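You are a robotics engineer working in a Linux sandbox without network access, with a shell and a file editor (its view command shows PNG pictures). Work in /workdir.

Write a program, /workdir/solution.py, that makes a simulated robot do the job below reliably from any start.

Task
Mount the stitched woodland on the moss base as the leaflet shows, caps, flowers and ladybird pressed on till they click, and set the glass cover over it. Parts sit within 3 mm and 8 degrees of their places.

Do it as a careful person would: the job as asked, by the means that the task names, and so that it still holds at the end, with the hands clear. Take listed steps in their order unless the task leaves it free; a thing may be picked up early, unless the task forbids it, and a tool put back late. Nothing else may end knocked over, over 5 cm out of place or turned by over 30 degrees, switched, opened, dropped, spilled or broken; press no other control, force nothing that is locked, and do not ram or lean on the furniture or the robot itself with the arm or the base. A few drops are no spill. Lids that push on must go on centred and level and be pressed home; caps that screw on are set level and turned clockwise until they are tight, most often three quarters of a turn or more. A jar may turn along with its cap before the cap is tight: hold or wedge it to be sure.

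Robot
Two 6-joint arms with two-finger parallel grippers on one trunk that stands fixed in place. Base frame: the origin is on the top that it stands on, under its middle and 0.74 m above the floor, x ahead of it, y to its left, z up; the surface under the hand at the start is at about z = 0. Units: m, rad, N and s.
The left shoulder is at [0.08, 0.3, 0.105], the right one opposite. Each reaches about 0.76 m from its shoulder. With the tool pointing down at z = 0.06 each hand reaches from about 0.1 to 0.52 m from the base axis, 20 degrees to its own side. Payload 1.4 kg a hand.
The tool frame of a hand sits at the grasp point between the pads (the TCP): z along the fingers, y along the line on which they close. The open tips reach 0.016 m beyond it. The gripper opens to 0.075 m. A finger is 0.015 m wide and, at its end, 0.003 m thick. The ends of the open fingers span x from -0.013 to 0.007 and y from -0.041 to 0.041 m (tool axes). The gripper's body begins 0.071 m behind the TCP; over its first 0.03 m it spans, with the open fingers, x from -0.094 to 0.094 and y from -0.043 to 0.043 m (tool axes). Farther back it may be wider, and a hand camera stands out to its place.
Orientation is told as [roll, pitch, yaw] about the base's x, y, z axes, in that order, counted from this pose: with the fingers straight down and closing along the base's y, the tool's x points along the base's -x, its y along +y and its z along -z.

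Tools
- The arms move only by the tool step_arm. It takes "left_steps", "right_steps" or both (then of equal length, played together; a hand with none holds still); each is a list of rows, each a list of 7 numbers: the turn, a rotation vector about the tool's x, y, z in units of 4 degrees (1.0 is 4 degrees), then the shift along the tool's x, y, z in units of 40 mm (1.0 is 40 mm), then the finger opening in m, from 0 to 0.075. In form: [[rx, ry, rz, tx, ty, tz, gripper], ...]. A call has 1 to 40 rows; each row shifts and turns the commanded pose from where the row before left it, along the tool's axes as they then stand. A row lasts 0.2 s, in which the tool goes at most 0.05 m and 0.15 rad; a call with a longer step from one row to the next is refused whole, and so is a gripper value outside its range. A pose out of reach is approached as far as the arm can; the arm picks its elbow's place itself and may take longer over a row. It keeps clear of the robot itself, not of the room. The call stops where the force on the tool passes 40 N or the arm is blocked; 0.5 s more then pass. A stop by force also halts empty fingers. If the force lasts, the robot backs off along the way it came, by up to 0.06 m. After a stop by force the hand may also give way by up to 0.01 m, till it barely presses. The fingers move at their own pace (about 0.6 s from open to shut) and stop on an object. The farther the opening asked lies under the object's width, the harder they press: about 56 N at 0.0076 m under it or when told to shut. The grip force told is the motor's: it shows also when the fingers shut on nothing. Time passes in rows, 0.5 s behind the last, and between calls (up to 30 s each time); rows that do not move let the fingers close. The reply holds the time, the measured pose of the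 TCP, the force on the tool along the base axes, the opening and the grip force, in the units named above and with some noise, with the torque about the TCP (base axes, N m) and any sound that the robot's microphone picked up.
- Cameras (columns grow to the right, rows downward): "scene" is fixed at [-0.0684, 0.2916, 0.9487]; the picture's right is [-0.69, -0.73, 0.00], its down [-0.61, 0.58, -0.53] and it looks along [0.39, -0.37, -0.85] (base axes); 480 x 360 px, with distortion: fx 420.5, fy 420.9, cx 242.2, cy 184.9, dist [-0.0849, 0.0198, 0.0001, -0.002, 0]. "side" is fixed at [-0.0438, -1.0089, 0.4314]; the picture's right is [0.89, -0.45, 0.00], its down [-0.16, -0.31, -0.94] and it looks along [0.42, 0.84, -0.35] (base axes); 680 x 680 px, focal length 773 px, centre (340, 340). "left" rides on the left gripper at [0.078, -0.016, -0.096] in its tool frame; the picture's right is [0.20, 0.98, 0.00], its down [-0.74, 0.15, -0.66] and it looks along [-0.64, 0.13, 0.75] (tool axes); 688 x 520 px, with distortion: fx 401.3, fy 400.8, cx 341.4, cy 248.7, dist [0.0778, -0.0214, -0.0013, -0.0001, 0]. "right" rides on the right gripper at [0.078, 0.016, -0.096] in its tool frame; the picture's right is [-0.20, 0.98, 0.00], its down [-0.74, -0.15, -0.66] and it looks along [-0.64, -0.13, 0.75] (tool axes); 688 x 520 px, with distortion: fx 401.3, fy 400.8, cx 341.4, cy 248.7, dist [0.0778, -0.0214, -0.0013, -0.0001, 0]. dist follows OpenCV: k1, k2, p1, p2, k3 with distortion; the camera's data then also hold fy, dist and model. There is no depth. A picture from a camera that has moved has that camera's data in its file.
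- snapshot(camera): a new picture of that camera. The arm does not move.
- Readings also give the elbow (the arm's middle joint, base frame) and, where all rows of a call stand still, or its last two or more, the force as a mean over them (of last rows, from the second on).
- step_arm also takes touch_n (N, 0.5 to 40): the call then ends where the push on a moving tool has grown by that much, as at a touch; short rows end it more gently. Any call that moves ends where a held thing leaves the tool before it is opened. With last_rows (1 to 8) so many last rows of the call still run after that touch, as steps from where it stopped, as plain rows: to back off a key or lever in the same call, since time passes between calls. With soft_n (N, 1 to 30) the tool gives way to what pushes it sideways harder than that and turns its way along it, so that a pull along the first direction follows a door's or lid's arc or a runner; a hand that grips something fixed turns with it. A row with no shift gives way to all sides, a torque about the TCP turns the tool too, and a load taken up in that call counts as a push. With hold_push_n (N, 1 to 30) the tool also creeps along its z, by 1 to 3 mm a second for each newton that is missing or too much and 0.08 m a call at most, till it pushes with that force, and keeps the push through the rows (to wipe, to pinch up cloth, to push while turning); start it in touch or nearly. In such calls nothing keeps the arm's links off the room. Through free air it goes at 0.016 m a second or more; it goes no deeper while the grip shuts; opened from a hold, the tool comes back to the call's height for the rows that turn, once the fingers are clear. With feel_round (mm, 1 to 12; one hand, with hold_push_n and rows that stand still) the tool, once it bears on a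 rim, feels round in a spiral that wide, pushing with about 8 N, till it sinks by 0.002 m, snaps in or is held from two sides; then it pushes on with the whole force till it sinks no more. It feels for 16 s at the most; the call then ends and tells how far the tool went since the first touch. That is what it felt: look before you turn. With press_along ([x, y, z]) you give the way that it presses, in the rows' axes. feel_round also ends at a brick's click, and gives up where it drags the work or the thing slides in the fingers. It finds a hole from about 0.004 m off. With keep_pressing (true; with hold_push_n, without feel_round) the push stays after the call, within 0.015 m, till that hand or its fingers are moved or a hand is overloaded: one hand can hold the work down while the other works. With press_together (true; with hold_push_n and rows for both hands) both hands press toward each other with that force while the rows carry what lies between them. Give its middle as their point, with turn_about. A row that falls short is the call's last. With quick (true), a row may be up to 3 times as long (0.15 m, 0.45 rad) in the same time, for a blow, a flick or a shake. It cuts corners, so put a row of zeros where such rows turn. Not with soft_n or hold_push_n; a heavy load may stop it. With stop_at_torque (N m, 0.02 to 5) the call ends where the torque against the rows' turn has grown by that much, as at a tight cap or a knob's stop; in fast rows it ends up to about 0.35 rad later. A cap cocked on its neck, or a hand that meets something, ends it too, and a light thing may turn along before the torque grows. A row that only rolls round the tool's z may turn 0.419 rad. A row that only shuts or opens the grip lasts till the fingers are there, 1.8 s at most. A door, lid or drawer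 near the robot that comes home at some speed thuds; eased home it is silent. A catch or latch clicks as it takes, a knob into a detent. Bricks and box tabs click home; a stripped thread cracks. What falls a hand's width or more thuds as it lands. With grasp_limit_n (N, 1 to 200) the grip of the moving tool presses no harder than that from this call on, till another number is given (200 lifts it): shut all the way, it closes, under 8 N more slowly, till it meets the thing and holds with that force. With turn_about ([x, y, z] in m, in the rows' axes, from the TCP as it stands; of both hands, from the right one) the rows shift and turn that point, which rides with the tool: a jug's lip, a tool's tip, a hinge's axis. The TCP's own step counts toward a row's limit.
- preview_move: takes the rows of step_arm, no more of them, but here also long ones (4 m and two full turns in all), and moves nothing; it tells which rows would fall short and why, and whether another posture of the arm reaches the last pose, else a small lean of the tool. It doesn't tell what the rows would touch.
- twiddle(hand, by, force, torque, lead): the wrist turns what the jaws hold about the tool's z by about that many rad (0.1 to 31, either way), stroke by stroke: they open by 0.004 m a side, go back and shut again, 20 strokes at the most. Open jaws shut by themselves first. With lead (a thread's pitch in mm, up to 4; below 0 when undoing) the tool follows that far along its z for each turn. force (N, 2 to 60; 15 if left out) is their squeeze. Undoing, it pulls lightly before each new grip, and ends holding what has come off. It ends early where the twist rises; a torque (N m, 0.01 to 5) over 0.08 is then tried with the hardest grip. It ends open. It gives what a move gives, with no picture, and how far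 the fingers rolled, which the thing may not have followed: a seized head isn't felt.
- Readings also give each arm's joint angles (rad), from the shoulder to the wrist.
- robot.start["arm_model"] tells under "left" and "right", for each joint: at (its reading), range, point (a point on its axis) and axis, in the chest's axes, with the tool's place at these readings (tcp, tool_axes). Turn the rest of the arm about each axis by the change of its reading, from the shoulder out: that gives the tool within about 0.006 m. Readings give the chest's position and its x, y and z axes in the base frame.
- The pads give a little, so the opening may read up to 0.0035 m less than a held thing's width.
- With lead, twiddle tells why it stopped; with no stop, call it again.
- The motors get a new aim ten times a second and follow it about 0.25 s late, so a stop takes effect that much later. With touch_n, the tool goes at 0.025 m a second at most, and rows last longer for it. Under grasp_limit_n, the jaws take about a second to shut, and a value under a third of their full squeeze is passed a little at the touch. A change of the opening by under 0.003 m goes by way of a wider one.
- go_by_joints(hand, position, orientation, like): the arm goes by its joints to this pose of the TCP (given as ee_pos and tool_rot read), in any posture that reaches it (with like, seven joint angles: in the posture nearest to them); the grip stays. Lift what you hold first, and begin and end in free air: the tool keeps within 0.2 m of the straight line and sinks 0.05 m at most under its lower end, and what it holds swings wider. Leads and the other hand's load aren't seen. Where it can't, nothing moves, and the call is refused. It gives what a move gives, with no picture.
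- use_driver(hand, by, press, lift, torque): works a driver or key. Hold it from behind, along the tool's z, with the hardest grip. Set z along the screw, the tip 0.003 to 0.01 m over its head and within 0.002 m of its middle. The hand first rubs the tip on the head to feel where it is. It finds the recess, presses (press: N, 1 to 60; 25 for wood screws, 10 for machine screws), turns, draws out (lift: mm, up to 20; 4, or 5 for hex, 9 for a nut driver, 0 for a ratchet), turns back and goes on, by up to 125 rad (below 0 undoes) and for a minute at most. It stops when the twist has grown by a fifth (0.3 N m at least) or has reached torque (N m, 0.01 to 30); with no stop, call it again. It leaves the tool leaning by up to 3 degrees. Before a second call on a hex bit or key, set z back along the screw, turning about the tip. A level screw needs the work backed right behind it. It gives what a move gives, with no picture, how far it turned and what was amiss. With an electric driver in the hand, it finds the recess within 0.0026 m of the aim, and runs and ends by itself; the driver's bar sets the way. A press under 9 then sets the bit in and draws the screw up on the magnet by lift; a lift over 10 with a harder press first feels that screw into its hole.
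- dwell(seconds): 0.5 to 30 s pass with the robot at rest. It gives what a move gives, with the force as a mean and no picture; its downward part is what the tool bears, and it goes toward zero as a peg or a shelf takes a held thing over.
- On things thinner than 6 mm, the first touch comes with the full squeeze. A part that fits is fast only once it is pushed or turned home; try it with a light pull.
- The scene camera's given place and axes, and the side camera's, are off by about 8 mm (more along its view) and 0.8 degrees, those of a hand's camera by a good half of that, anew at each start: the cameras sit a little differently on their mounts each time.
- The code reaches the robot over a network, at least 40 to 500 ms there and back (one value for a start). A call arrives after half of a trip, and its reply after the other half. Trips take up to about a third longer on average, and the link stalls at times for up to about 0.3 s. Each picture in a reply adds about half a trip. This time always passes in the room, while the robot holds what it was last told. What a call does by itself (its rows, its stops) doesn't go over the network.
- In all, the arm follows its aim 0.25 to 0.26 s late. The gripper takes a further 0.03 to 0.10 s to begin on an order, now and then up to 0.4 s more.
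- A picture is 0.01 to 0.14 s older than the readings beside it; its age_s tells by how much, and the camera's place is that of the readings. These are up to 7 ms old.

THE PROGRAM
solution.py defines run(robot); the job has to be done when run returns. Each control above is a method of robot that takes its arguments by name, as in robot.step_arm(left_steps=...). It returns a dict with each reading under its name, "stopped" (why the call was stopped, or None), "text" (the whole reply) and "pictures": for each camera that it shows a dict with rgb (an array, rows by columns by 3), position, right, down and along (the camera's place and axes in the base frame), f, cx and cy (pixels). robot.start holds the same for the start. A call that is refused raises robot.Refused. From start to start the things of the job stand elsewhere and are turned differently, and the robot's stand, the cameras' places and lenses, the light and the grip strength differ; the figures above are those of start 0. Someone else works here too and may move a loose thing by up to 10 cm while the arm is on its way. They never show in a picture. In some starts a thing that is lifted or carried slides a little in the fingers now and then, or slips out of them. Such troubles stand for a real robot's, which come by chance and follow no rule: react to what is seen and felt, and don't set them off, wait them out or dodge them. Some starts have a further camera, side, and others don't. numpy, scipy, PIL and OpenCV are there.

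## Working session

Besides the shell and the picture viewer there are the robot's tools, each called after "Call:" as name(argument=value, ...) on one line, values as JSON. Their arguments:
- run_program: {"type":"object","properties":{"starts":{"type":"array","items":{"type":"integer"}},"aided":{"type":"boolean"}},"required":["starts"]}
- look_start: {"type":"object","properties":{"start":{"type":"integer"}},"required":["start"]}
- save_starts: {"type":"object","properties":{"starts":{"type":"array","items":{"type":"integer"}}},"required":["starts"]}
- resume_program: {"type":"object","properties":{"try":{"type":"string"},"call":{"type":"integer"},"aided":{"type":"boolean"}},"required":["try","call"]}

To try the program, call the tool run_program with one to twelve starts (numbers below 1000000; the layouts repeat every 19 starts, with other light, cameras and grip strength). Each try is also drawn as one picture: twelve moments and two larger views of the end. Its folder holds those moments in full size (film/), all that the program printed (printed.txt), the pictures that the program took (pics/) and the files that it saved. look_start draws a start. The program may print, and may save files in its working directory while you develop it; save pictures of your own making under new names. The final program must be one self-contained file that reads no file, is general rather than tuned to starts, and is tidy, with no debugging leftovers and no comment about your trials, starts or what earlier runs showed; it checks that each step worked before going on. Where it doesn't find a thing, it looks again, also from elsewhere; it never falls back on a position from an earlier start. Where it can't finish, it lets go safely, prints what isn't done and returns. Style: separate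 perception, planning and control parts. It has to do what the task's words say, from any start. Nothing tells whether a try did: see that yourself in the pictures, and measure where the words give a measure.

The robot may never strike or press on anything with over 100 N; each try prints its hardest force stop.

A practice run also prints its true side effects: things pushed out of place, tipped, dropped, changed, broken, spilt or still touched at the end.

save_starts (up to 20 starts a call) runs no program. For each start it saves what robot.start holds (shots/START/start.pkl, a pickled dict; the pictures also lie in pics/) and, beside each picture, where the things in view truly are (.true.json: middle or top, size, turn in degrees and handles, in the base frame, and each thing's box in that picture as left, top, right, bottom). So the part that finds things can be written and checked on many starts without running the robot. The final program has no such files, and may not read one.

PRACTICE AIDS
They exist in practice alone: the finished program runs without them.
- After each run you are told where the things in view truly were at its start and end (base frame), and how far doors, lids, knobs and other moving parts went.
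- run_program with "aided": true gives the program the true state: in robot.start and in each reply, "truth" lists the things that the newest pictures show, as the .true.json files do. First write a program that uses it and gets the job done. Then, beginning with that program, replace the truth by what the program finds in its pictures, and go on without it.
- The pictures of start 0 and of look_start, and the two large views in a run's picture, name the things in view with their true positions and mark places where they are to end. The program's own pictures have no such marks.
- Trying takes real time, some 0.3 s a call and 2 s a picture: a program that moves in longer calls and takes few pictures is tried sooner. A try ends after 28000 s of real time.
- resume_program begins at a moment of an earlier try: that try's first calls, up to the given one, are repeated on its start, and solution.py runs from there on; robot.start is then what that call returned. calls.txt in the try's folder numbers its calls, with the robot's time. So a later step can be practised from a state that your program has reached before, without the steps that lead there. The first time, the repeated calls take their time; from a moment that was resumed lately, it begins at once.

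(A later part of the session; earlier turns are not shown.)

```bash
cd /workdir && cat src/30_kit.py src/35_scene.py
```

```text
# =============================================================================================
# Models: the kit
# =============================================================================================

# The base's frame lies on the moss, x to the right and y to the back as seen from its name plate.
BASE_HEIGHT, PLINTH_HEIGHT, HOLDER_HEIGHT = 0.034, 0.018, 0.018
BASE_RADIUS, MOSS_RADIUS, COVER_RADIUS = 0.106, 0.089, 0.094
SOCKETS = MM * np.array([[-47.9, 7.8, 0], [-53.4, -41.9, 0], [2.5, 32.1, 0], [-20.8, -20.7, 0],
                         [19.9, -19.3, 0], [61.4, -2.1, 0], [44.0, -52.9, 0], [-42.8, 51.5, 0],
                         [46.6, 44.5, 0], [-8.0, -59.3, 0]])
FIRST_SLOT = 7
HOLDER_SIZE = np.array([0.226, 0.270])
PEG_LENGTH = 12 * MM

MATERIALS = ("other", "table", "holder", "base", "robot", "knob", "brass", "wood", "stalk", "stem",
             "collar", "dark frond", "light frond", "nut", "husk", "shell", "snail", "red", "brown",
             "yellow", "ladybird", "calyx", "white", "blue")
MATERIAL = {name: index for index, name in enumerate(MATERIALS)}
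OTHER, TABLE, HOLDER, BASE, ROBOT = range(5)


def lathe(material, *profile):
    """A convex, round piece from (radius, z) pairs in mm."""
    angles = np.arange(24) * np.pi / 12
    return MATERIAL[material], MM * np.array([[r * np.cos(a), r * np.sin(a), z]
                                              for r, z in profile for a in angles])


def slab(material, *corners):
    """A convex piece from (x, y, z) corners in mm, mirrored in y."""
    return MATERIAL[material], MM * np.array([[x, s * y, z] for x, y, z in corners for s in (1, -1)])


def block(material, *corners):
    """A convex piece from (x, y, z) corners in mm, mirrored in x and y."""
    return slab(material, *[(s * x, y, z) for x, y, z in corners for s in (1, -1)])


def dome(material, radius, wall, height):
    return lathe(material, (radius, 0), *[(radius * np.cos(a), wall + (height - wall) * np.sin(a))
                                          for a in np.linspace(0, np.pi / 2, 7)])


@dataclass(eq=False)
class Shape:
    """A stack of convex pieces (material, corners); its frame is at its foot, with z up."""
    kind: str
    pieces: list

    @cached_property
    def corners(self):
        return np.vstack([corners for _, corners in self.pieces])

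    @cached_property
    def height(self):
        return self.corners[:, 2].max()

    @property
    def middle(self):
        return Z * self.height / 2

    @property
    def has_peg(self):
        return self.pieces[0][0] == MATERIAL["wood"]

    @property
    def is_round(self):
        return self.kind not in ("fern", "snail")

    @property
    def roughness(self):
        """How far the true outline strays from the modelled one."""
        return MM * {"fern": 3, "flower": 2, "snail": 2}.get(self.kind, 1.3)

    @property
    def weight(self):
        """In N, as far as the arms feel it."""
        return 4.2 if self.kind == "cover" else 0.0

    @cached_property
    def without_peg(self):
        return Shape(self.kind, self.pieces[self.has_peg:])

    @cached_property
    def rests(self):
        """The ways in which the shape can rest on level ground, the upright one first."""
        tilts = {"fern": [0, 93], "snail": [0, 90, -90], "acorn": [0, 92], "stalk": [0, 93],
                 "stem": [0, 90], "cover": [0], "flower": [0, 66, 170]}.get(self.kind, [0, 90, 180])
        turns = turn_x(np.array(tilts) * DEG)
        return shift(-Z * apply(turns, self.corners)[..., 2:].min(1)) @ turns

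    def spins(self, loose=False):
        """The turns about its own axis that leave the shape as it is.

        With loose, also those that closing fingers undo.
        """
        if self.is_round:
            return turn_z(np.arange(24) * np.pi / 12)
        slack = np.array([0, -7, 7, -14, 14] if loose else [0]) * DEG
        return turn_z(np.r_[slack, slack + np.pi] if self.kind == "fern" else slack)

    def nearest_alike(self, seat, pose):
        """Of the poses in which the shape looks as it does at the seat, the nearest to the pose."""
        if self.is_round:
            upright = turn_onto(pose[:3, 2], seat[:3, 2]) @ pose
            return seat @ turn_z(heading(inverse(seat) @ upright))
        return max(seat @ self.spins(), key=lambda alike: alike[:3, 0] @ pose[:3, 0])

    @cached_property
    def hulls(self):
        return [ConvexHull(corners) for _, corners in self.pieces]

    def gaps(self, balls):
        """How far at least each ball, given in the shape's frame, is from the shape."""
        return np.min([(balls[:, :3] @ hull.equations[:, :3].T + hull.equations[:, 3]).max(1)
                       for hull in self.hulls], 0) - balls[:, 3]

    @cached_property
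    def balls(self):
        """A few balls that together fill the shape and stand out from it only a little."""
        balls = []
        for (_, corners), hull in zip(self.pieces, self.hulls):
            pitch = max(1.5 * MM, (hull.volume / 900) ** (1 / 3))
            axes = [np.linspace(low, high, 2 * int((high - low) / pitch / 2) + 3)
                    for low, high in zip(corners.min(0), corners.max(0))]
            points = np.vstack([np.stack(np.meshgrid(*axes), -1).reshape(-1, 3), corners])
            depth = -(points @ hull.equations[:, :3].T + hull.equations[:, 3]).max(1)
            points, radii = points[depth > -1e-6], depth[depth > -1e-6] + 0.6 * pitch
            covers = cdist(points, points) < radii[:, None] + 0.6 * pitch
            while covers.size:
                best = covers.sum(1).argmax()
                balls.append([*points[best], radii[best]])
                covers = covers[:, ~covers[best]]
        return np.array(balls)


ROUND_PEG = lathe("wood", (3, 0), (4, 1), (4, 12))
FLAT_PEG = block("wood", (6.2, 1.8, 0), (7, 2.5, 0.8), (7, 2.5, 12))


def stud(height):
    return lathe("wood", (3, height - 7), (3, height - 1), (2.1, height))


def stalk_shape(height):
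    return Shape("stalk", [ROUND_PEG, lathe("stalk", (8.3, 12), (8.5, 14), (8.2, 17), (6.7, 25)),
                           lathe("stalk", (6.7, 25), (6.5, height - 7)), stud(height)])


def stem_shape(height):
    return Shape("stem", [ROUND_PEG, lathe("stem", (7, 12), (7, 15), (4.9, 18)),
                          lathe("stem", (4.9, 18), (4.9, height - 11)),
                          lathe("stem", (4.9, height - 11), (6.6, height - 8.7), (6.6, height - 7)),
                          stud(height)])


def fern_shape(frond, height):
    return Shape("fern", [
        FLAT_PEG,
        block("collar", (8.2, 4.2, 12), (10, 4.4, 13.7), (8.4, 6, 13.7), (10, 4.4, 22.6),
              (8.4, 6, 22.6), (8.2, 4.2, 24.3)),
        block(frond, (2.5, 2, 24.3), (8, 2.5, 31), (15, 0.5, 35), (2.5, 2.3, height - 6),
              (1, 1, height))])


def acorn_shape():
    return Shape("acorn", [ROUND_PEG, lathe("husk", (6.2, 12), (9.7, 17), (9.7, 24)),
                           lathe("nut", (8.4, 24), (8.4, 32), (6.3, 38.8), (1.2, 42))])


def snail_shape():
    return Shape("snail", [
        FLAT_PEG,
        slab("snail", (-20, 0.5, 14), (-14, 2, 12), (-13, 4.5, 14.7), (-10, 2, 18), (0, 4, 12),
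             (0, 7, 15.3), (4, 3, 19), (14, 3, 12), (14, 5.6, 15.3), (15, 2.5, 18), (20, 1.5, 15.3)),
        slab("shell", (-11.7, 3.5, 26), (-10.8, 3.5, 30), (-8, 3.5, 33.7), (-3.5, 3.3, 35.8),
             (2, 3.3, 34.8), (5.8, 3.3, 31.3), (7.3, 3.3, 27.5), (-1, 3.3, 20), (-4.5, 3.5, 19),
             (-8.5, 3.5, 19.8), (-11, 3.5, 22.3), (-7, 6.7, 23), (-7, 6.7, 29), (0, 6.7, 31),
             (3, 6.7, 27))])


def cap_shape(colour, radius, height, *more):
    return Shape("cap", [dome(colour, radius, 8, height), *more])


def flower_shape(colour):
    return Shape("flower", [lathe("calyx", (8.7, 0), (12, 10.5)),
                            lathe(colour, (12, 10.5), (14.3, 12.5), (11, 14.5), (3.5, 17))])


def ladybird_shape():
    return Shape("ladybird", [lathe("ladybird", (9, 0), (9, 7.5), (7.6, 10.3), (4.5, 12.6),
                                    (0, 13.3))])


def cover_shape():
    return Shape("cover", [dome("other", 95, 90, 148),
                           lathe("knob", (9, 156), (13.5, 160), (13.5, 177), (8, 181))])


@dataclass(eq=False)
class Part:
    name: str
    shape: Shape
    seat: object = None              # a socket's index, or the name of the part it is pressed on
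    pose: np.ndarray = None
    mounted: bool = False
    failures: int = 0

    @property
    def middle(self):
        return apply(self.pose, self.shape.middle)


def make_kit():
    """The parts in the order of the leaflet."""
    return [Part("inner acorn", acorn_shape(), 3), Part("outer acorn", acorn_shape(), 6),
            Part("snail", snail_shape(), 9),
            Part("short stalk", stalk_shape(45), 4), Part("medium stalk", stalk_shape(65), 0),
            Part("tall stalk", stalk_shape(87), 2),
            Part("tall fern", fern_shape("dark frond", 99), 7),
            Part("short fern", fern_shape("light frond", 81), 8),
            Part("short stem", stem_shape(53), 1), Part("tall stem", stem_shape(79), 5),
            Part("yellow cap", cap_shape("yellow", 17, 17.5), "short stalk"),
            Part("white flower", flower_shape("white"), "short stem"),
            Part("brown cap", cap_shape("brown", 21, 20), "medium stalk"),
            Part("blue flower", flower_shape("blue"), "tall stem"),
            Part("red cap", cap_shape("red", 26, 23, lathe("brass", (2.2, 23), (2.2, 26.2), (1.4, 27))),
                 "tall stalk"),
            Part("ladybird", ladybird_shape(), "red cap"),
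            Part("cover", cover_shape())]


# =============================================================================================
# Models: the scene as it is believed to be
# =============================================================================================

# The raster on which things that are not of the kit are mapped.
CLUTTER_CORNER, CLUTTER_PITCH, CLUTTER_CELLS = np.array([-0.2, -1.1, 0.0]), 0.01, (115, 220, 45)


@dataclass(eq=False)
class Hand:
    """The state of one arm."""
    name: str
    kinematics: Kinematics
    q: np.ndarray = None
    opening: float = FULL_OPENING
    load: Part = None
    hold: np.ndarray = None          # the load's pose in the tool's frame
    grip: object = None              # the Grip in which it took the load
    balance: np.ndarray = None       # the colour gains of its camera

    @property
    def side(self):
        return SIDES[self.name]

    @property
    def tool(self):
        return self.kinematics.tool(self.q)

    @property
    def bears_weight(self):
        return self.load is not None and self.load.shape.weight > 0

    def balls(self, q):
        """The bulk of hand, load and arm at the joint angles q (may be a batch)."""
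        *links, tool = self.kinematics.frames(q)
        balls = [placed(tool, hand_balls(self.side, self.opening))]
        if self.load is not None:
            balls.append(placed(tool @ self.hold, self.load.shape.balls))
        return np.concatenate(balls + list(map(placed, links, LINK_BALLS)), -2)


def prism_distance(outside, above):
    """Distance to an upright solid, from how far points are outside its outline and over it."""
    return np.where((outside > 0) & (above > 0), np.hypot(outside, above),
                    np.maximum(outside, above))


class Scene:
    def __init__(self):
        self.hands = {name: Hand(name, Kinematics(side)) for name, side in SIDES.items()}
        self.parts = make_kit()
        self.base = None
        self.holder = None
        self.clutter = None
        self.sought = list(self.parts)

    def other(self, hand):
        return self.hands["left" if hand.name == "right" else "right"]

    def part(self, name):
        return next(part for part in self.parts if part.name == name)

    def bearer(self, part):
        """The part onto which this one is pressed, if any."""
        return self.part(part.seat) if isinstance(part.seat, str) else None

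    def seat(self, part):
        """The pose in which the part is to end."""
        bearer = self.bearer(part)
        if bearer:
            return bearer.pose @ shift(Z * bearer.shape.pieces[-1][1][:, 2].min())
        if part.seat is None:
            return self.base @ shift(Z * (PLINTH_HEIGHT - BASE_HEIGHT))
        return self.base @ shift(SOCKETS[part.seat] - Z * PEG_LENGTH)

    def has_seat(self, part):
        """Whether what the part goes on is ready for it."""
        return self.bearer(part) is None or self.bearer(part).mounted

    def is_seated(self, part):
        if part.pose is None or not self.has_seat(part):
            return False
        seat = part.shape.nearest_alike(self.seat(part), part.pose)
        return (norm(apply(part.pose - seat, part.shape.middle)) < 3 * MM
                and norm(turn_vector(inverse(seat) @ part.pose)) < 8 * DEG)

    def is_engaged(self, part):
        """Whether the part's peg is in its socket, or its socket on the stud, at least some way."""
        if part.shape.kind == "cover" or not self.has_seat(part):
            return False
        pose = inverse(self.seat(part)) @ part.pose
        return norm(pose[:2, 3]) < 4 * MM and abs(pose[2, 3]) < 9 * MM and pose[2, 2] > 0.94

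    def move_base(self, pose):
        """Moves the base with all that is mounted on it."""
        for part in self.parts:
            if part.mounted:
                part.pose = pose @ inverse(self.base) @ part.pose
        self.base = pose

    def exposed(self, shape, pose):
        """What shows of a shape at the pose: its peg may be sunk in the base or the holder."""
        return shape.without_peg if self.ground_distance(apply(pose, 5 * MM * Z)) < 0 else shape

    def loads(self):
        return [hand.load for hand in self.hands.values()]

    def resting(self):
        """The parts whose place is known and that no hand holds."""
        return [part for part in self.parts if part.pose is not None and part not in self.loads()]

    def is_taken(self, shape, pose):
        """Whether a shape at the pose would lie deep in a part whose place is known."""
        balls = placed(pose, shape.balls)
        return any(ball_gaps(balls, placed(part.pose, part.shape.balls)).min()
                   < (-0.03 if "cover" in (shape.kind, part.shape.kind) else -8 * MM)
                   for part in self.resting())

    def set_clutter(self, heights):
        levels = np.arange(CLUTTER_CELLS[2]) * CLUTTER_PITCH
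        free = levels >= heights[..., None]
        self.clutter = ((distance_transform_edt(free) - 1) * CLUTTER_PITCH).astype(np.float32)

    def outside_holder(self, points):
        local = abs(apply(inverse(self.holder), points)[..., :2]) - HOLDER_SIZE / 2
        return prism_distance(local[..., 0], local[..., 1])

    def table_room(self, points):
        """How far points on the table are from the base and the holder."""
        room = norm(points[..., :2] - self.base[:2, 3], axis=-1) - BASE_RADIUS
        return room if self.holder is None else np.minimum(room, self.outside_holder(points))

    def ground_distance(self, points):
        """How far points are from the table, the base and the holder."""
        gap = z = points[..., 2]
        if self.base is not None:
            radius = norm(points[..., :2] - self.base[:2, 3], axis=-1)
            gap = np.minimum(gap, prism_distance(radius - MOSS_RADIUS, z - BASE_HEIGHT))
            gap = np.minimum(gap, prism_distance(radius - BASE_RADIUS, z - PLINTH_HEIGHT))
        if self.holder is not None:
            gap = np.minimum(gap, prism_distance(self.outside_holder(points), z - HOLDER_HEIGHT))
        return gap

    def fixed_distance(self, points):
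        """How far points are from the robot's stand, the clutter and where sought parts may be."""
        x, y, z = np.moveaxis(points, -1, 0)
        feet = prism_distance(np.hypot(x - 0.06, abs(y) - 0.3) - 0.05, z - 0.10)
        mast = np.hypot(x + 0.32 * np.maximum(z - 0.06, 0), y) - np.where(z < 0.08, 0.045, 0.035)
        plates = prism_distance(prism_distance(abs(x - 0.06) - 0.042, abs(abs(y) - 0.3) - 0.106),
                                z - 0.026)
        gap = np.minimum(plates, np.minimum(feet, mast))
        unseen = [part.shape.height for part in self.sought if part.pose is None]
        if unseen:
            off_feet = np.hypot(x - 0.06, abs(y) - 0.3)
            gap = np.minimum(gap, z - np.minimum(max(unseen) + 0.01, off_feet + 0.03))
        return np.minimum(gap, self.clutter_distance(points))

    def clutter_distance(self, points):
        cells = np.rint((points - CLUTTER_CORNER) / CLUTTER_PITCH).astype(int)
        index = np.ravel_multi_index(np.moveaxis(cells, -1, 0), CLUTTER_CELLS, mode="clip")
        return self.clutter.ravel()[index]
```

```bash
cd /workdir && cat src/60_paths.py src/62_grips.py
```

```text
# =============================================================================================
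# Planning: free space, paths and points of view
# =============================================================================================

JOINT_MARGIN = 0.05
TRAVEL_GAP = 0.02
JOINT_LEVERS = np.array([0.45, 0.45, 0.35, 0.26, 0.2, 0.14])


class Trouble(Exception):
    """A step could not be planned, or did not turn out as planned."""


class NoWay(Trouble):
    """There is no free path."""


class Lost(Trouble):
    """A part is not where it was believed to be."""

    def __init__(self, message, part):
        super().__init__(message)
        self.part = part


class Slipped(Trouble):
    """A part does not lie in the hand as it was believed to."""


class BaseMoved(Trouble):
    """The base is not where it was believed to be."""


class Space:
    """The room that one hand, in the given state, has among everything else."""

    def __init__(self, scene, hand, ignore=(), other="as it stands", berth=0.0):
        self.scene, self.hand = scene, hand
        self.groups = [placed(part.pose, part.shape.balls) for part in scene.resting()
                       if part not in ignore]
        other = scene.other(hand) if other == "as it stands" else other
        if other is not None:
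            balls = other.balls(other.q) + [0, 0, 0, berth]
            links = sum(map(len, LINK_BALLS))
            self.groups += [balls[:-links], balls[-links:] + [0, 0, 0, 0.025]]
        self.bounds = []
        for group in self.groups:
            middle = (group[:, :3].min(0) + group[:, :3].max(0)) / 2
            self.bounds.append((middle, np.max(norm(group[:, :3] - middle, axis=1) + group[:, 3])))

    def gaps(self, balls, ground_slack=0.0):
        """For each ball, its gap to the nearest obstacle; exact up to a few centimetres."""
        flat = balls.reshape(-1, 4)
        gaps = np.minimum(self.scene.ground_distance(flat[:, :3]) + ground_slack,
                          self.scene.fixed_distance(flat[:, :3])) - flat[:, 3]
        centres, reach = flat[:, :3].copy(), flat[:, 3] + 1.5 * TRAVEL_GAP
        squares = np.sum(centres ** 2, 1)
        for group, (middle, radius) in zip(self.groups, self.bounds):
            near = np.flatnonzero(squares - centres @ (2 * middle) + middle @ middle
                                  < (radius + reach) ** 2)
            for some in np.array_split(near, 1 + len(near) // 4000):
                gaps[some] = np.minimum(gaps[some], ball_gaps(flat[some], group))
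        return gaps.reshape(balls.shape[:-1])

    def margins(self, postures):
        """For each row of joint angles, the arm's least gap to anything and its least height.

        For a heavy load, to lean counts as to come close to something.
        """
        result = np.full((len(postures), 2), -1.0)
        valid = np.flatnonzero(joint_room(postures) > 0)
        for some in np.array_split(valid, 1 + len(valid) // 300):
            if len(some):
                balls = self.hand.balls(postures[some])
                gaps = np.minimum(self.gaps(balls).min(-1), self_gap(self.hand.side, postures[some]))
                if self.hand.bears_weight:
                    hanging = self.hand.kinematics.tool(postures[some]) @ self.hand.hold
                    gaps = np.minimum(gaps, 0.045 - 0.1 * angle_between(hanging[:, :3, 2], Z))
                result[some] = np.c_[gaps, (balls[..., 2] - balls[..., 3]).min(-1)]
        return result

    def clearance(self, postures):
        return self.margins(postures)[:, 0]

    def postures(self, tools):
        """Joint angles for the tool poses, NaN where they come too near the joints' ends."""
        q = self.hand.kinematics.motors(tools)
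        return np.where((joint_room(q) > JOINT_MARGIN)[..., None], q, np.nan)

    def levelled(self, postures):
        """The postures, changed so that the load hangs upright."""
        return self.postures(np.array([
            about(tool[:3, 3], turn_onto((tool @ self.hand.hold)[:3, 2], Z)) @ tool
            for tool in self.hand.kinematics.tool(postures)]))


def plan_path(space, goal, rng):
    """Corners of a path in joint space from where the hand is to the goal (a lazy roadmap).

    Away from its ends, the path keeps a gap to everything and runs above all loose parts.
    """
    ends = np.array([space.hand.q, goal])
    ends[0] = np.clip(ends[0], JOINT_LOW + 0.002, JOINT_HIGH - 0.002)
    end_margins = space.margins(ends) - 2 * MM

    def passable(a, b, strictness):
        way = np.linspace(a, b, 3 + int(abs(b - a) @ JOINT_LEVERS / 0.02))
        from_ends = norm((way[:, None] - ends) * JOINT_LEVERS, axis=-1)[..., None]
        needed = np.minimum(np.array([TRAVEL_GAP, 0.11]) * (0.4 + 0.6 * strictness),
                            (end_margins + from_ends * [0.2, 0.25] * strictness).min(1))
        return all(np.all(space.margins(way[k::3]) >= needed[k::3]) for k in (1, 2, 0))

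    if passable(*ends, 1.0):
        return [goal]
    for count, spread, strictness in ((40, 0.3, 1.0), (100, 0.5, 0.5), (200, 0.6, 0.1)):
        tools = space.hand.kinematics.tool(ends)
        backed = [shift(Z * up) @ tools @ shift(-Z * back)
                  for up, back in ((0.04, 0), (0.1, 0), (0, 0.03), (0, 0.06), (0, 0.1))]
        raised = [ends - [0, lift, bend, 0, 0, 0]
                  for lift, bend in ((0.15, 0), (0.35, 0), (0, 0.4), (0.3, 0.4))]
        between = ends[0] + (ends[1] - ends[0]) * np.clip(rng.uniform(-0.3, 1.3, (count, 1)), 0, 1)
        scattered = between + rng.normal([0, -0.7, -0.5, 0, 0, 0], 1, (count, 6)) * spread
        if space.hand.bears_weight:
            scattered = space.levelled(np.vstack([between, scattered]))
        nodes = np.vstack([space.postures(np.concatenate(backed)), *raised, scattered])
        nodes = nodes[joint_room(nodes) > JOINT_MARGIN]
        free = space.clearance(nodes) > min(TRAVEL_GAP, end_margins[:, 0].min() + 5 * MM)
        nodes = np.vstack([ends, nodes[free]])
        lengths = norm((nodes[:, None] - nodes) * JOINT_LEVERS, axis=-1) + 0.05
        checked = set()
        for _ in range(2 * count):
            before = dijkstra(lengths, indices=0, return_predecessors=True)[1]
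            if before[1] < 0:
                break
            route = [1]
            while route[0] != 0:
                route.insert(0, before[route[0]])
            for edge in zip(route, route[1:]):
                if edge not in checked and not passable(*nodes[list(edge)], strictness):
                    lengths[edge] = lengths[edge[::-1]] = np.inf
                    break
                checked.add(edge)
            else:
                return list(nodes[route[1:]])
    raise NoWay(f"no free way for the {space.hand.name} hand")


def hidden_share(eyes, targets, balls):
    """For each eye, the share of the target points that the balls hide from it."""
    hidden = np.zeros((len(targets), len(eyes)), bool)
    for row, target in zip(hidden, targets):
        lines, offsets = eyes - target, balls[:, :3] - target
        along = np.clip(unit(lines) @ offsets.T, 0, norm(lines, axis=1)[:, None])
        squares = np.sum(offsets ** 2, 1) - 2 * along * (unit(lines) @ offsets.T) + along ** 2
        row[:] = np.any(squares < (balls[:, 3] + 1.5 * MM) ** 2, 1)
    return hidden.mean(0)


def next_place(scene, views, hints, tried, near):
    """Where to look next for a part: at a hint, or else where the table has been seen least."""
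    def tries(points):
        return np.exp(-(cdist(points, np.reshape(tried, (-1, 3))) / 0.06) ** 2).sum(1)

    if hints and tries(np.array(hints)).min() < 1.5:
        return hints[tries(np.array(hints)).argmin()]
    cells = table_cells()[::2, ::2].reshape(-1, 3)
    cells = cells[is_within_reach(cells) & (scene.clutter_distance(cells + 0.05 * Z) > 0)]
    seen = sum(view.material_at(view.project(cells)) != ROBOT for view in views) + 2 * tries(cells)
    near, spread = (scene.base[:3, 3], 0.4) if near is None else (near, 0.12)
    return cells[np.argmin(seen + norm(cells - near, axis=1) / spread)]


def plan_looks(space, targets, liking, rng, distances, ignore=(), count=8000):
    """Postures from which the camera sees the target points, best first.

    liking rates the vectors from the targets to the camera; higher is better.  The parts to
    ignore are those that are looked at.
    """
    hand, middle = space.hand, np.mean(targets, 0)
    around = (turn_z(rng.uniform(-np.pi, np.pi, count))
              @ turn_y(np.pi / 2 + np.arcsin(rng.uniform(0.05, 1, count)))
              @ shift(-Z * rng.uniform(*distances, (count, 1)))
              @ turn_z(rng.uniform(-np.pi, np.pi, count)))
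    # The camera aims past the targets, which then show above the finger tips.
    cameras = shift(middle) @ around @ turn_x(-rng.uniform(0.15, 0.35, count))
    postures = space.postures(cameras @ inverse(hand.kinematics.mount))
    valid = ~np.isnan(postures[:, 0])
    eyes, postures = cameras[valid, :3, 3], postures[valid]
    score = liking(eyes - middle) - 0.3 * norm((postures - hand.q) * JOINT_LEVERS, axis=1)
    other = space.scene.other(hand)
    screens = Space(space.scene, hand, ignore, replace(other, load=None)).groups
    score -= 3 * hidden_share(eyes, targets, np.vstack(screens))
    for some in np.array_split(np.argsort(-score), 1 + len(score) // 40):
        yield from postures[some][space.clearance(postures[some]) > TRAVEL_GAP]


# =============================================================================================
# Planning: grips, and how a part gets from where it lies to its seat
# =============================================================================================

GRIP_PITCHES = DEG * np.r_[-160, -140, -125, -110:111:10, 125, 140, 160, 180]
HANDOVER_COST, SET_DOWN_COST = 4.0, 3.0


@dataclass(eq=False)
class Grip:
    """A way of holding a shape."""
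    pose: np.ndarray                 # the tool's pose in the shape's frame
    width: float
    retreat: np.ndarray              # the tool's step back to where the fingers are clear
    cost: float = 0.0                # how poorly it holds
    mounting_cost: float = 0.0       # how poorly it serves to put the part in its seat


@dataclass(eq=False)
class Reach:
    """How a hand takes or leaves a part in some grip at some place."""
    cost: float = np.inf
    tool: np.ndarray = None
    opening: float = FULL_OPENING
    shortfall: float = 0.0           # how much less deeply than the grip says the fingers go


def grip_places(shape):
    """Where the pads may close on a shape: x, z, turn about z, width (mm, degrees), two costs."""
    top = shape.height / MM
    return {
        "acorn": [(0, 21.5, 0, 19.4, 0, 0), (0, 31, 0, 16.8, 0.6, 0), (0, 4, 0, 8, 0.3, np.inf)],
        "stalk": [(0, z, 0, 13.3, 0.01 * abs(z - 45), 0) for z in np.arange(top - 14, 30, -16)]
                 + [(0, 15, 0, 17, 0.5, 1), (0, 4, 0, 8, 0.5, np.inf)],
        "stem": [(0, z, 0, 9.8, 0, 0) for z in {28, top - 25}]
                + [(0, top - 14, 0, 13.2, 0.5, 0), (0, 4, 0, 8, 0.5, np.inf)],
        "fern": [(0, z, 0, 5.6, 0.004 * z, 0.01 * z) for z in (38, 50, top - 18)]
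                + [(0, z, 90, 20, 0, 0) for z in (16, 19.5)]
                + [(0, 18, 0, 12, 0, 0), (0, 3, 0, 5, 0.3, np.inf)],
        "snail": [(-2.5, 27, a, 13.4, 0, 0) for a in (0, 180)]
                 + [(0, 4.5, a, 14 if a % 180 else 5, 0.3, np.inf) for a in (0, 90, 180, 270)]
                 + [(-2.2, 28, a, 19, 1.0, 1.0) for a in (90, 270)],
        "cap": [(0, 7, 0, 2 * shape.corners[:, 0].max() / MM, 0, 0)],
        "flower": [(0, 11, 0, 28.6, 0, 0), (0, 4, 0, 22, 1.5, 1.0)],
        "ladybird": [(0, 7, 0, 18, 0, 0)],
        "cover": [(0, 168, 0, 27, 0, 0)],
    }[shape.kind]


def sight_cost(tool, best_slant):
    """How poorly the camera of a tool, posed in a shape's frame, sees the shape's foot."""
    camera = tool @ CAMERA_MOUNT[1]
    slant = np.arctan2(np.cross(tool[:3, 1], -Z) @ camera[:3, 3], camera[2, 3])
    _, down, along = inverse(camera)[:3, 3]
    return min(((slant - best_slant) / (22 * DEG)) ** 2, 5) + 20 * (down < -0.5 * along)


@lru_cache(maxsize=None)
def grips_of(shape):
    """The grips in which the pads close on the intended place and nothing else is in the way."""
    grips, radii = [], shape.balls[:, 3]
    slant = DEG * (28 if shape.height > 0.04 else 18)
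    depth = 5 * MM if shape.kind == "cover" else 11 * MM
    for (x, z, spin, width, *costs), pitch in itertools.product(grip_places(shape), GRIP_PITCHES):
        pose = (shift(MM * np.array([x, 0, z])) @ turn_z(spin * DEG) @ turn_y(pitch) @ TOOL_DOWN
                @ shift(-Z * depth))
        across, side, along = apply(inverse(pose), shape.balls[:, :3]).T
        between = (along < 0.016) & (across < 0.008) & (across > along - 0.02)
        body = hand_balls(0, width * MM + 2 * MM)
        if np.all((abs(side) + radii)[between] < (width / 2 + 1.8) * MM) \
                and shape.gaps(placed(pose, body[body[:, 2] < -0.03])).min() > 0:
            extent = (along - radii)[abs(across) < radii + 0.012].min()
            grips.append(Grip(pose, width * MM, shift(-Z * min(0.026 - extent, 0.06)), costs[0],
                              costs[1] + (shape.kind != "cover") * sight_cost(pose, slant)))
    return grips


def entry_of(shape):
    """How far above its seat a shape begins to engage."""
    return MM * (12 if shape.has_peg else {"ladybird": 4, "cover": 16}.get(shape.kind, 7))


def lift_of(shape):
    """The step up from its seat to where a shape is clear."""
    return Z * (0.145 if shape.kind == "cover" else 0.026 if shape.has_peg else 0.018)


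def plan_reaches(scene, hand, part, pose, grips, ignore=()):
    """For each grip, the best way of taking or leaving the part at the pose."""
    shape, space = part.shape, Space(scene, hand, [part, *ignore], other=None)
    spins = shape.spins(loose=pose is part.pose)
    askew = 0 if shape.is_round else 4 * abs(spins[:, 1, 0])
    foot = scene.ground_distance(apply(pose, shape.corners)).min()
    foot = foot if abs(foot) < 8 * MM else 0
    leeway = 3 * MM * (hand.load is part)            # a hold is never quite the planned one

    # Finger tips that would meet the ground take the part less deeply.
    tools = pose @ spins @ np.array([grip.pose for grip in grips])[:, None]
    backs = np.zeros(tools.shape[:2])
    for grip, some, back in zip(grips, tools, backs):
        heights = scene.ground_distance(apply(some, finger_corners(grip.width + 8 * MM)))
        back[:] = np.maximum(foot - heights.min(1), 0) / np.maximum(-some[:, 2, 2], 0.1)
    tools = tools @ shift(-Z * backs[..., None])
    retreats = np.array([grip.retreat[:3, 3] for grip in grips])[:, None]
    stages = [tools @ shift(share * retreats) for share in (0, 0.5, 1)]
    postures = space.postures(np.stack(stages + [shift(lift_of(shape)) @ tools], 2))
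    costs = (np.arccos(-tools[..., 2, 2].clip(-1, 1)) ** 2 * 0.8 + askew
             + (backs / (2.5 * MM + leeway)) ** 2
             + 0.08 / np.maximum(joint_room(postures).min(-1), 1e-6))
    reaches = [Reach() for _ in grips]
    for k, grip in enumerate(grips):
        valid = np.flatnonzero((costs[k] < 9) & (backs[k] < 3.6 * MM + leeway)
                               & (tools[k, :, 2, 2] < 0.1))
        if len(valid):
            q = postures[k, valid]
            balls = replace(hand, load=None, opening=grip.width + 7 * MM).balls(q)
            doubt = 0.04 * (norm(balls[..., :3] - balls[..., :1, :3], axis=-1) - grip.width).clip(0)
            gaps = (space.gaps(balls, 4 * MM - foot) - doubt).min(-1)
            gap = np.minimum(gaps, self_gap(hand.side, q)).min(1) + leeway
            total = costs[k, valid] + grip.cost + 4 * MM / np.maximum(gap, 1e-6)
            j = total.argmin()
            if gap[j] > MM:
                reaches[k] = Reach(total[j], tools[k, valid[j]],
                                   grip.width + 6 * MM + min(gap[j], 7 * MM), backs[k, valid[j]])
    return reaches


def costs_of(reaches):
    return np.array([reach.cost for reach in reaches])


def pairing_costs(shape, side, grip):
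    """For one hand's grip, how awkward each grip and spin of the other hand is at the same time."""
    grips, spins = grips_of(shape), shape.spins()
    first = placed(grip.pose, hand_balls(side, grip.width + 6 * MM))
    costs = np.full((len(grips), len(spins)), np.inf)
    for k, second in enumerate(grips):
        tools = spins @ second.pose
        apart = tools[:, :3, 2] @ grip.pose[:3, 2] < 0.2
        if shape.is_round:
            apart[1::2] = False
        if apart.any():
            balls = np.vstack([hand_balls(-side, second.width)[:2 * len(FINGER_BALLS)],
                               hand_balls(-side, second.width + 0.016)])
            doubt = 0.2 * np.maximum(-balls[:, 2] - 0.01, 0)
            gap = np.maximum((ball_gaps(placed(tools[apart], balls), first) - doubt).min(1), 1e-6)
            costs[k, apart] = np.where(gap > 3 * MM, second.cost + 0.01 / gap, np.inf)
    return costs


def plan_meeting(scene, giver, offset, rng):
    """A posture of the giver, in mid-air, at which the other tool can be at the offset from its own."""
    taker = replace(scene.other(giver), opening=FULL_OPENING)
    count = 6000
    tools = (shift(rng.uniform([0.2, -0.15, 0.14], [0.5, 0.15, 0.38], (count, 3)))
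             @ turn_z(rng.uniform(-np.pi, np.pi, count)) @ turn_y(np.arccos(rng.uniform(-1, 1, count)))
             @ turn_z(rng.uniform(-np.pi, np.pi, count)))[:, None]
    spaces = Space(scene, giver, other=None), Space(scene, taker, other=None)
    stages = shift([0 * Z, -0.045 * Z])
    giving, taking = spaces[0].postures(tools @ stages), spaces[1].postures(tools @ offset @ stages)
    room = np.minimum(joint_room(giving), joint_room(taking)).min(1)
    for k in np.argsort(-room)[:60]:
        if room[k] > 0.1 and spaces[0].clearance(giving[k]).min() > TRAVEL_GAP \
                and spaces[1].clearance(taking[k]).min() > TRAVEL_GAP:
            return giving[k, 0]
    return None


def free_spots(scene, part, rest, hands, rng, shun=None):
    """Resting poses on the table, clear of other things and handy for the hands, best first."""
    count = 800
    spots = (shift(rng.uniform([0.12, -0.7, 0], [0.55, 0.7, 0], (count, 3)))
             @ turn_z(rng.uniform(-np.pi, np.pi, count)) @ rest)
    places = apply(spots, part.shape.middle)
    room = np.minimum(
        Space(scene, hands[0], [part], other=None).gaps(placed(spots, part.shape.balls), np.inf).min(1),
        scene.table_room(apply(spots, part.shape.corners[::3])).min(1))
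    cost = np.max([abs(norm((places - swivel_point(hand.side))[:, :2], axis=1) - 0.3)
                   for hand in hands], 0) - 5 * np.minimum(room, 0.035)
    if shun is not None:
        cost -= 3 * np.minimum(norm(places - shun, axis=1), 0.12 + part.shape.height)
    order = np.argsort(cost)
    return spots[order[room[order] > 0.012]]


def plan_release(scene, hand, rng):
    """Where a hand that cannot bring its load to rest leaves it with the shortest way to fall."""
    count, shape, space = 2000, hand.load.shape, Space(scene, hand, other=None)
    opening = hand.opening + 0.012
    tools = (shift(rng.uniform([0.15, -0.6, 0], [0.5, 0.6, 0], (count, 3)))
             @ turn_z(rng.uniform(-np.pi, np.pi, count)) @ turn_y(rng.uniform(0, 1.2, count))
             @ turn_z(rng.uniform(-np.pi, np.pi, count)) @ TOOL_DOWN)
    corners = np.vstack([apply(hand.hold, shape.corners), finger_corners(opening)])
    tools = shift(-Z * apply(tools, corners)[..., 2:].min(1)) @ tools
    middles = apply(tools @ hand.hold, shape.middle)
    postures = space.postures(np.stack([tools, tools @ hand.grip.retreat,
                                        shift(lift_of(shape)) @ tools], 1))
    for k in np.argsort(middles[:, 2] - np.minimum(scene.table_room(middles), shape.height)):
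        if not np.isnan(postures[k]).any() \
                and space.gaps(hand.balls(postures[k]), 0.03).min() > TRAVEL_GAP:
            return Reach(0.0, tools[k], opening)
    raise NoWay(f"no place to put the {hand.load.name} down")


@dataclass
class Route:
    """The first stage of a part's way: who takes it how, and what is done with it then."""
    cost: float = np.inf
    hand: Hand = None
    grip: Grip = None
    pick: Reach = None
    spot: np.ndarray = None          # where it is set down, if so
    takers: list = None              # the grips in which the other hand may take it over, if so


class RoutePlanner:
    """Finds the cheapest way to bring a part from where it is, held or not, to its seat."""

    def __init__(self, scene, part, rng, ignore=()):
        self.scene, self.part, self.rng, self.ignore = scene, part, rng, ignore
        self.grips, self.best = grips_of(part.shape), Route()
        self.mounting = lru_cache(self.mounting)

    def costs(self, hand, pose, grips):
        return costs_of(plan_reaches(self.scene, hand, self.part, pose, grips, self.ignore))

    def mounting(self, hand, grip=None):
        grips = [grip] if grip else self.grips
        return (self.costs(hand, self.scene.seat(self.part), grips)
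                + [grip.mounting_cost for grip in grips])

    def offer(self, route, cost, **details):
        if route.cost + cost < self.best.cost:
            self.best = replace(route, cost=route.cost + cost, **details)

    def beginnings(self):
        """The ways in which a hand has, or can get, hold of the part, cheapest first."""
        part, routes = self.part, []
        for hand in self.scene.hands.values():
            if hand.load is part:
                return [Route(0.0, hand, replace(hand.grip, pose=inverse(hand.hold), cost=0.0))]
        for hand in self.scene.hands.values():
            picks = plan_reaches(self.scene, hand, part, part.pose, self.grips, self.ignore)
            routes += [Route(pick.cost + self.rng.uniform(0, 0.5 * part.failures), hand, grip, pick)
                       for grip, pick in zip(self.grips, picks) if pick.cost < np.inf]
        return sorted(routes, key=lambda route: route.cost)

    def plan(self):
        routes = self.beginnings()
        for route in routes:
            self.offer(route, self.mounting(route.hand)[self.grips.index(route.grip)] if route.pick
                       else self.mounting(route.hand, route.grip)[0])
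        distinct = {(route.hand, route.grip.width, apply(route.grip.pose, PADS)[2].round(3),
                     round(route.grip.pose[2, 0])): route for route in routes[::-1]}
        for route in sorted(distinct.values(), key=lambda route: route.cost)[:8]:
            self.try_set_down(route)
            self.try_handover(route)
        return self.best

    def try_set_down(self, route):
        """Offers to stand the part on the table, to be taken anew by either hand."""
        shape = self.part.shape
        detour = SET_DOWN_COST + 60 * shape.height * shape.has_peg
        if shape.has_peg and shape.height > 0.05:
            return
        for hand in self.scene.hands.values():
            if route.cost + detour < self.best.cost - 1 > self.mounting(hand).min() + detour:
                for spot in free_spots(self.scene, self.part, np.eye(4), [route.hand, hand],
                                       self.rng)[:3 if shape.is_round else 8]:
                    down = self.costs(route.hand, spot, [route.grip])[0]
                    if down < np.inf:
                        onward = self.costs(hand, spot, self.grips) + self.mounting(hand)
                        self.offer(route, detour + down / 2 + onward.min(), spot=spot)

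    def try_handover(self, route):
        """Offers to pass the part to the other hand, which mounts it or passes it back."""
        shape, hand, other = self.part.shape, route.hand, self.scene.other(route.hand)
        if shape.kind == "cover" or route.cost + HANDOVER_COST + 1 > self.best.cost:
            return
        taking = pairing_costs(shape, hand.side, route.grip)
        onward = self.mounting(other).copy()
        if (taking.min(1) + onward).min() > HANDOVER_COST + 2:
            for k in np.argsort(taking.min(1))[:14]:
                back = pairing_costs(shape, other.side, self.grips[k]).min(1) + self.mounting(hand)
                onward[k] = min(onward[k], HANDOVER_COST + back.min())
        totals = HANDOVER_COST + taking + onward[:, None]
        order = [np.unravel_index(k, totals.shape) for k in np.argsort(totals, None)[:12]]
        self.offer(route, totals.min(), takers=[
            replace(self.grips[k], pose=shape.spins()[spin] @ self.grips[k].pose)
            for k, spin in order if totals[k, spin] < np.inf])

    def plan_aside(self, shun):
        """The cheapest way to put the part, resting as it does, down well away from a point."""
        part = self.part
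        rest = min(part.shape.rests, key=lambda rest: abs(rest[2, 2] - part.pose[2, 2])
                   + 0.1 * abs(rest[2, 1] - part.pose[2, 1]))
        for route in self.beginnings()[:4]:
            for spot in free_spots(self.scene, part, rest, [route.hand], self.rng, shun)[:4]:
                self.offer(route, self.costs(route.hand, spot, [route.grip])[0], spot=spot)
        return self.best
```

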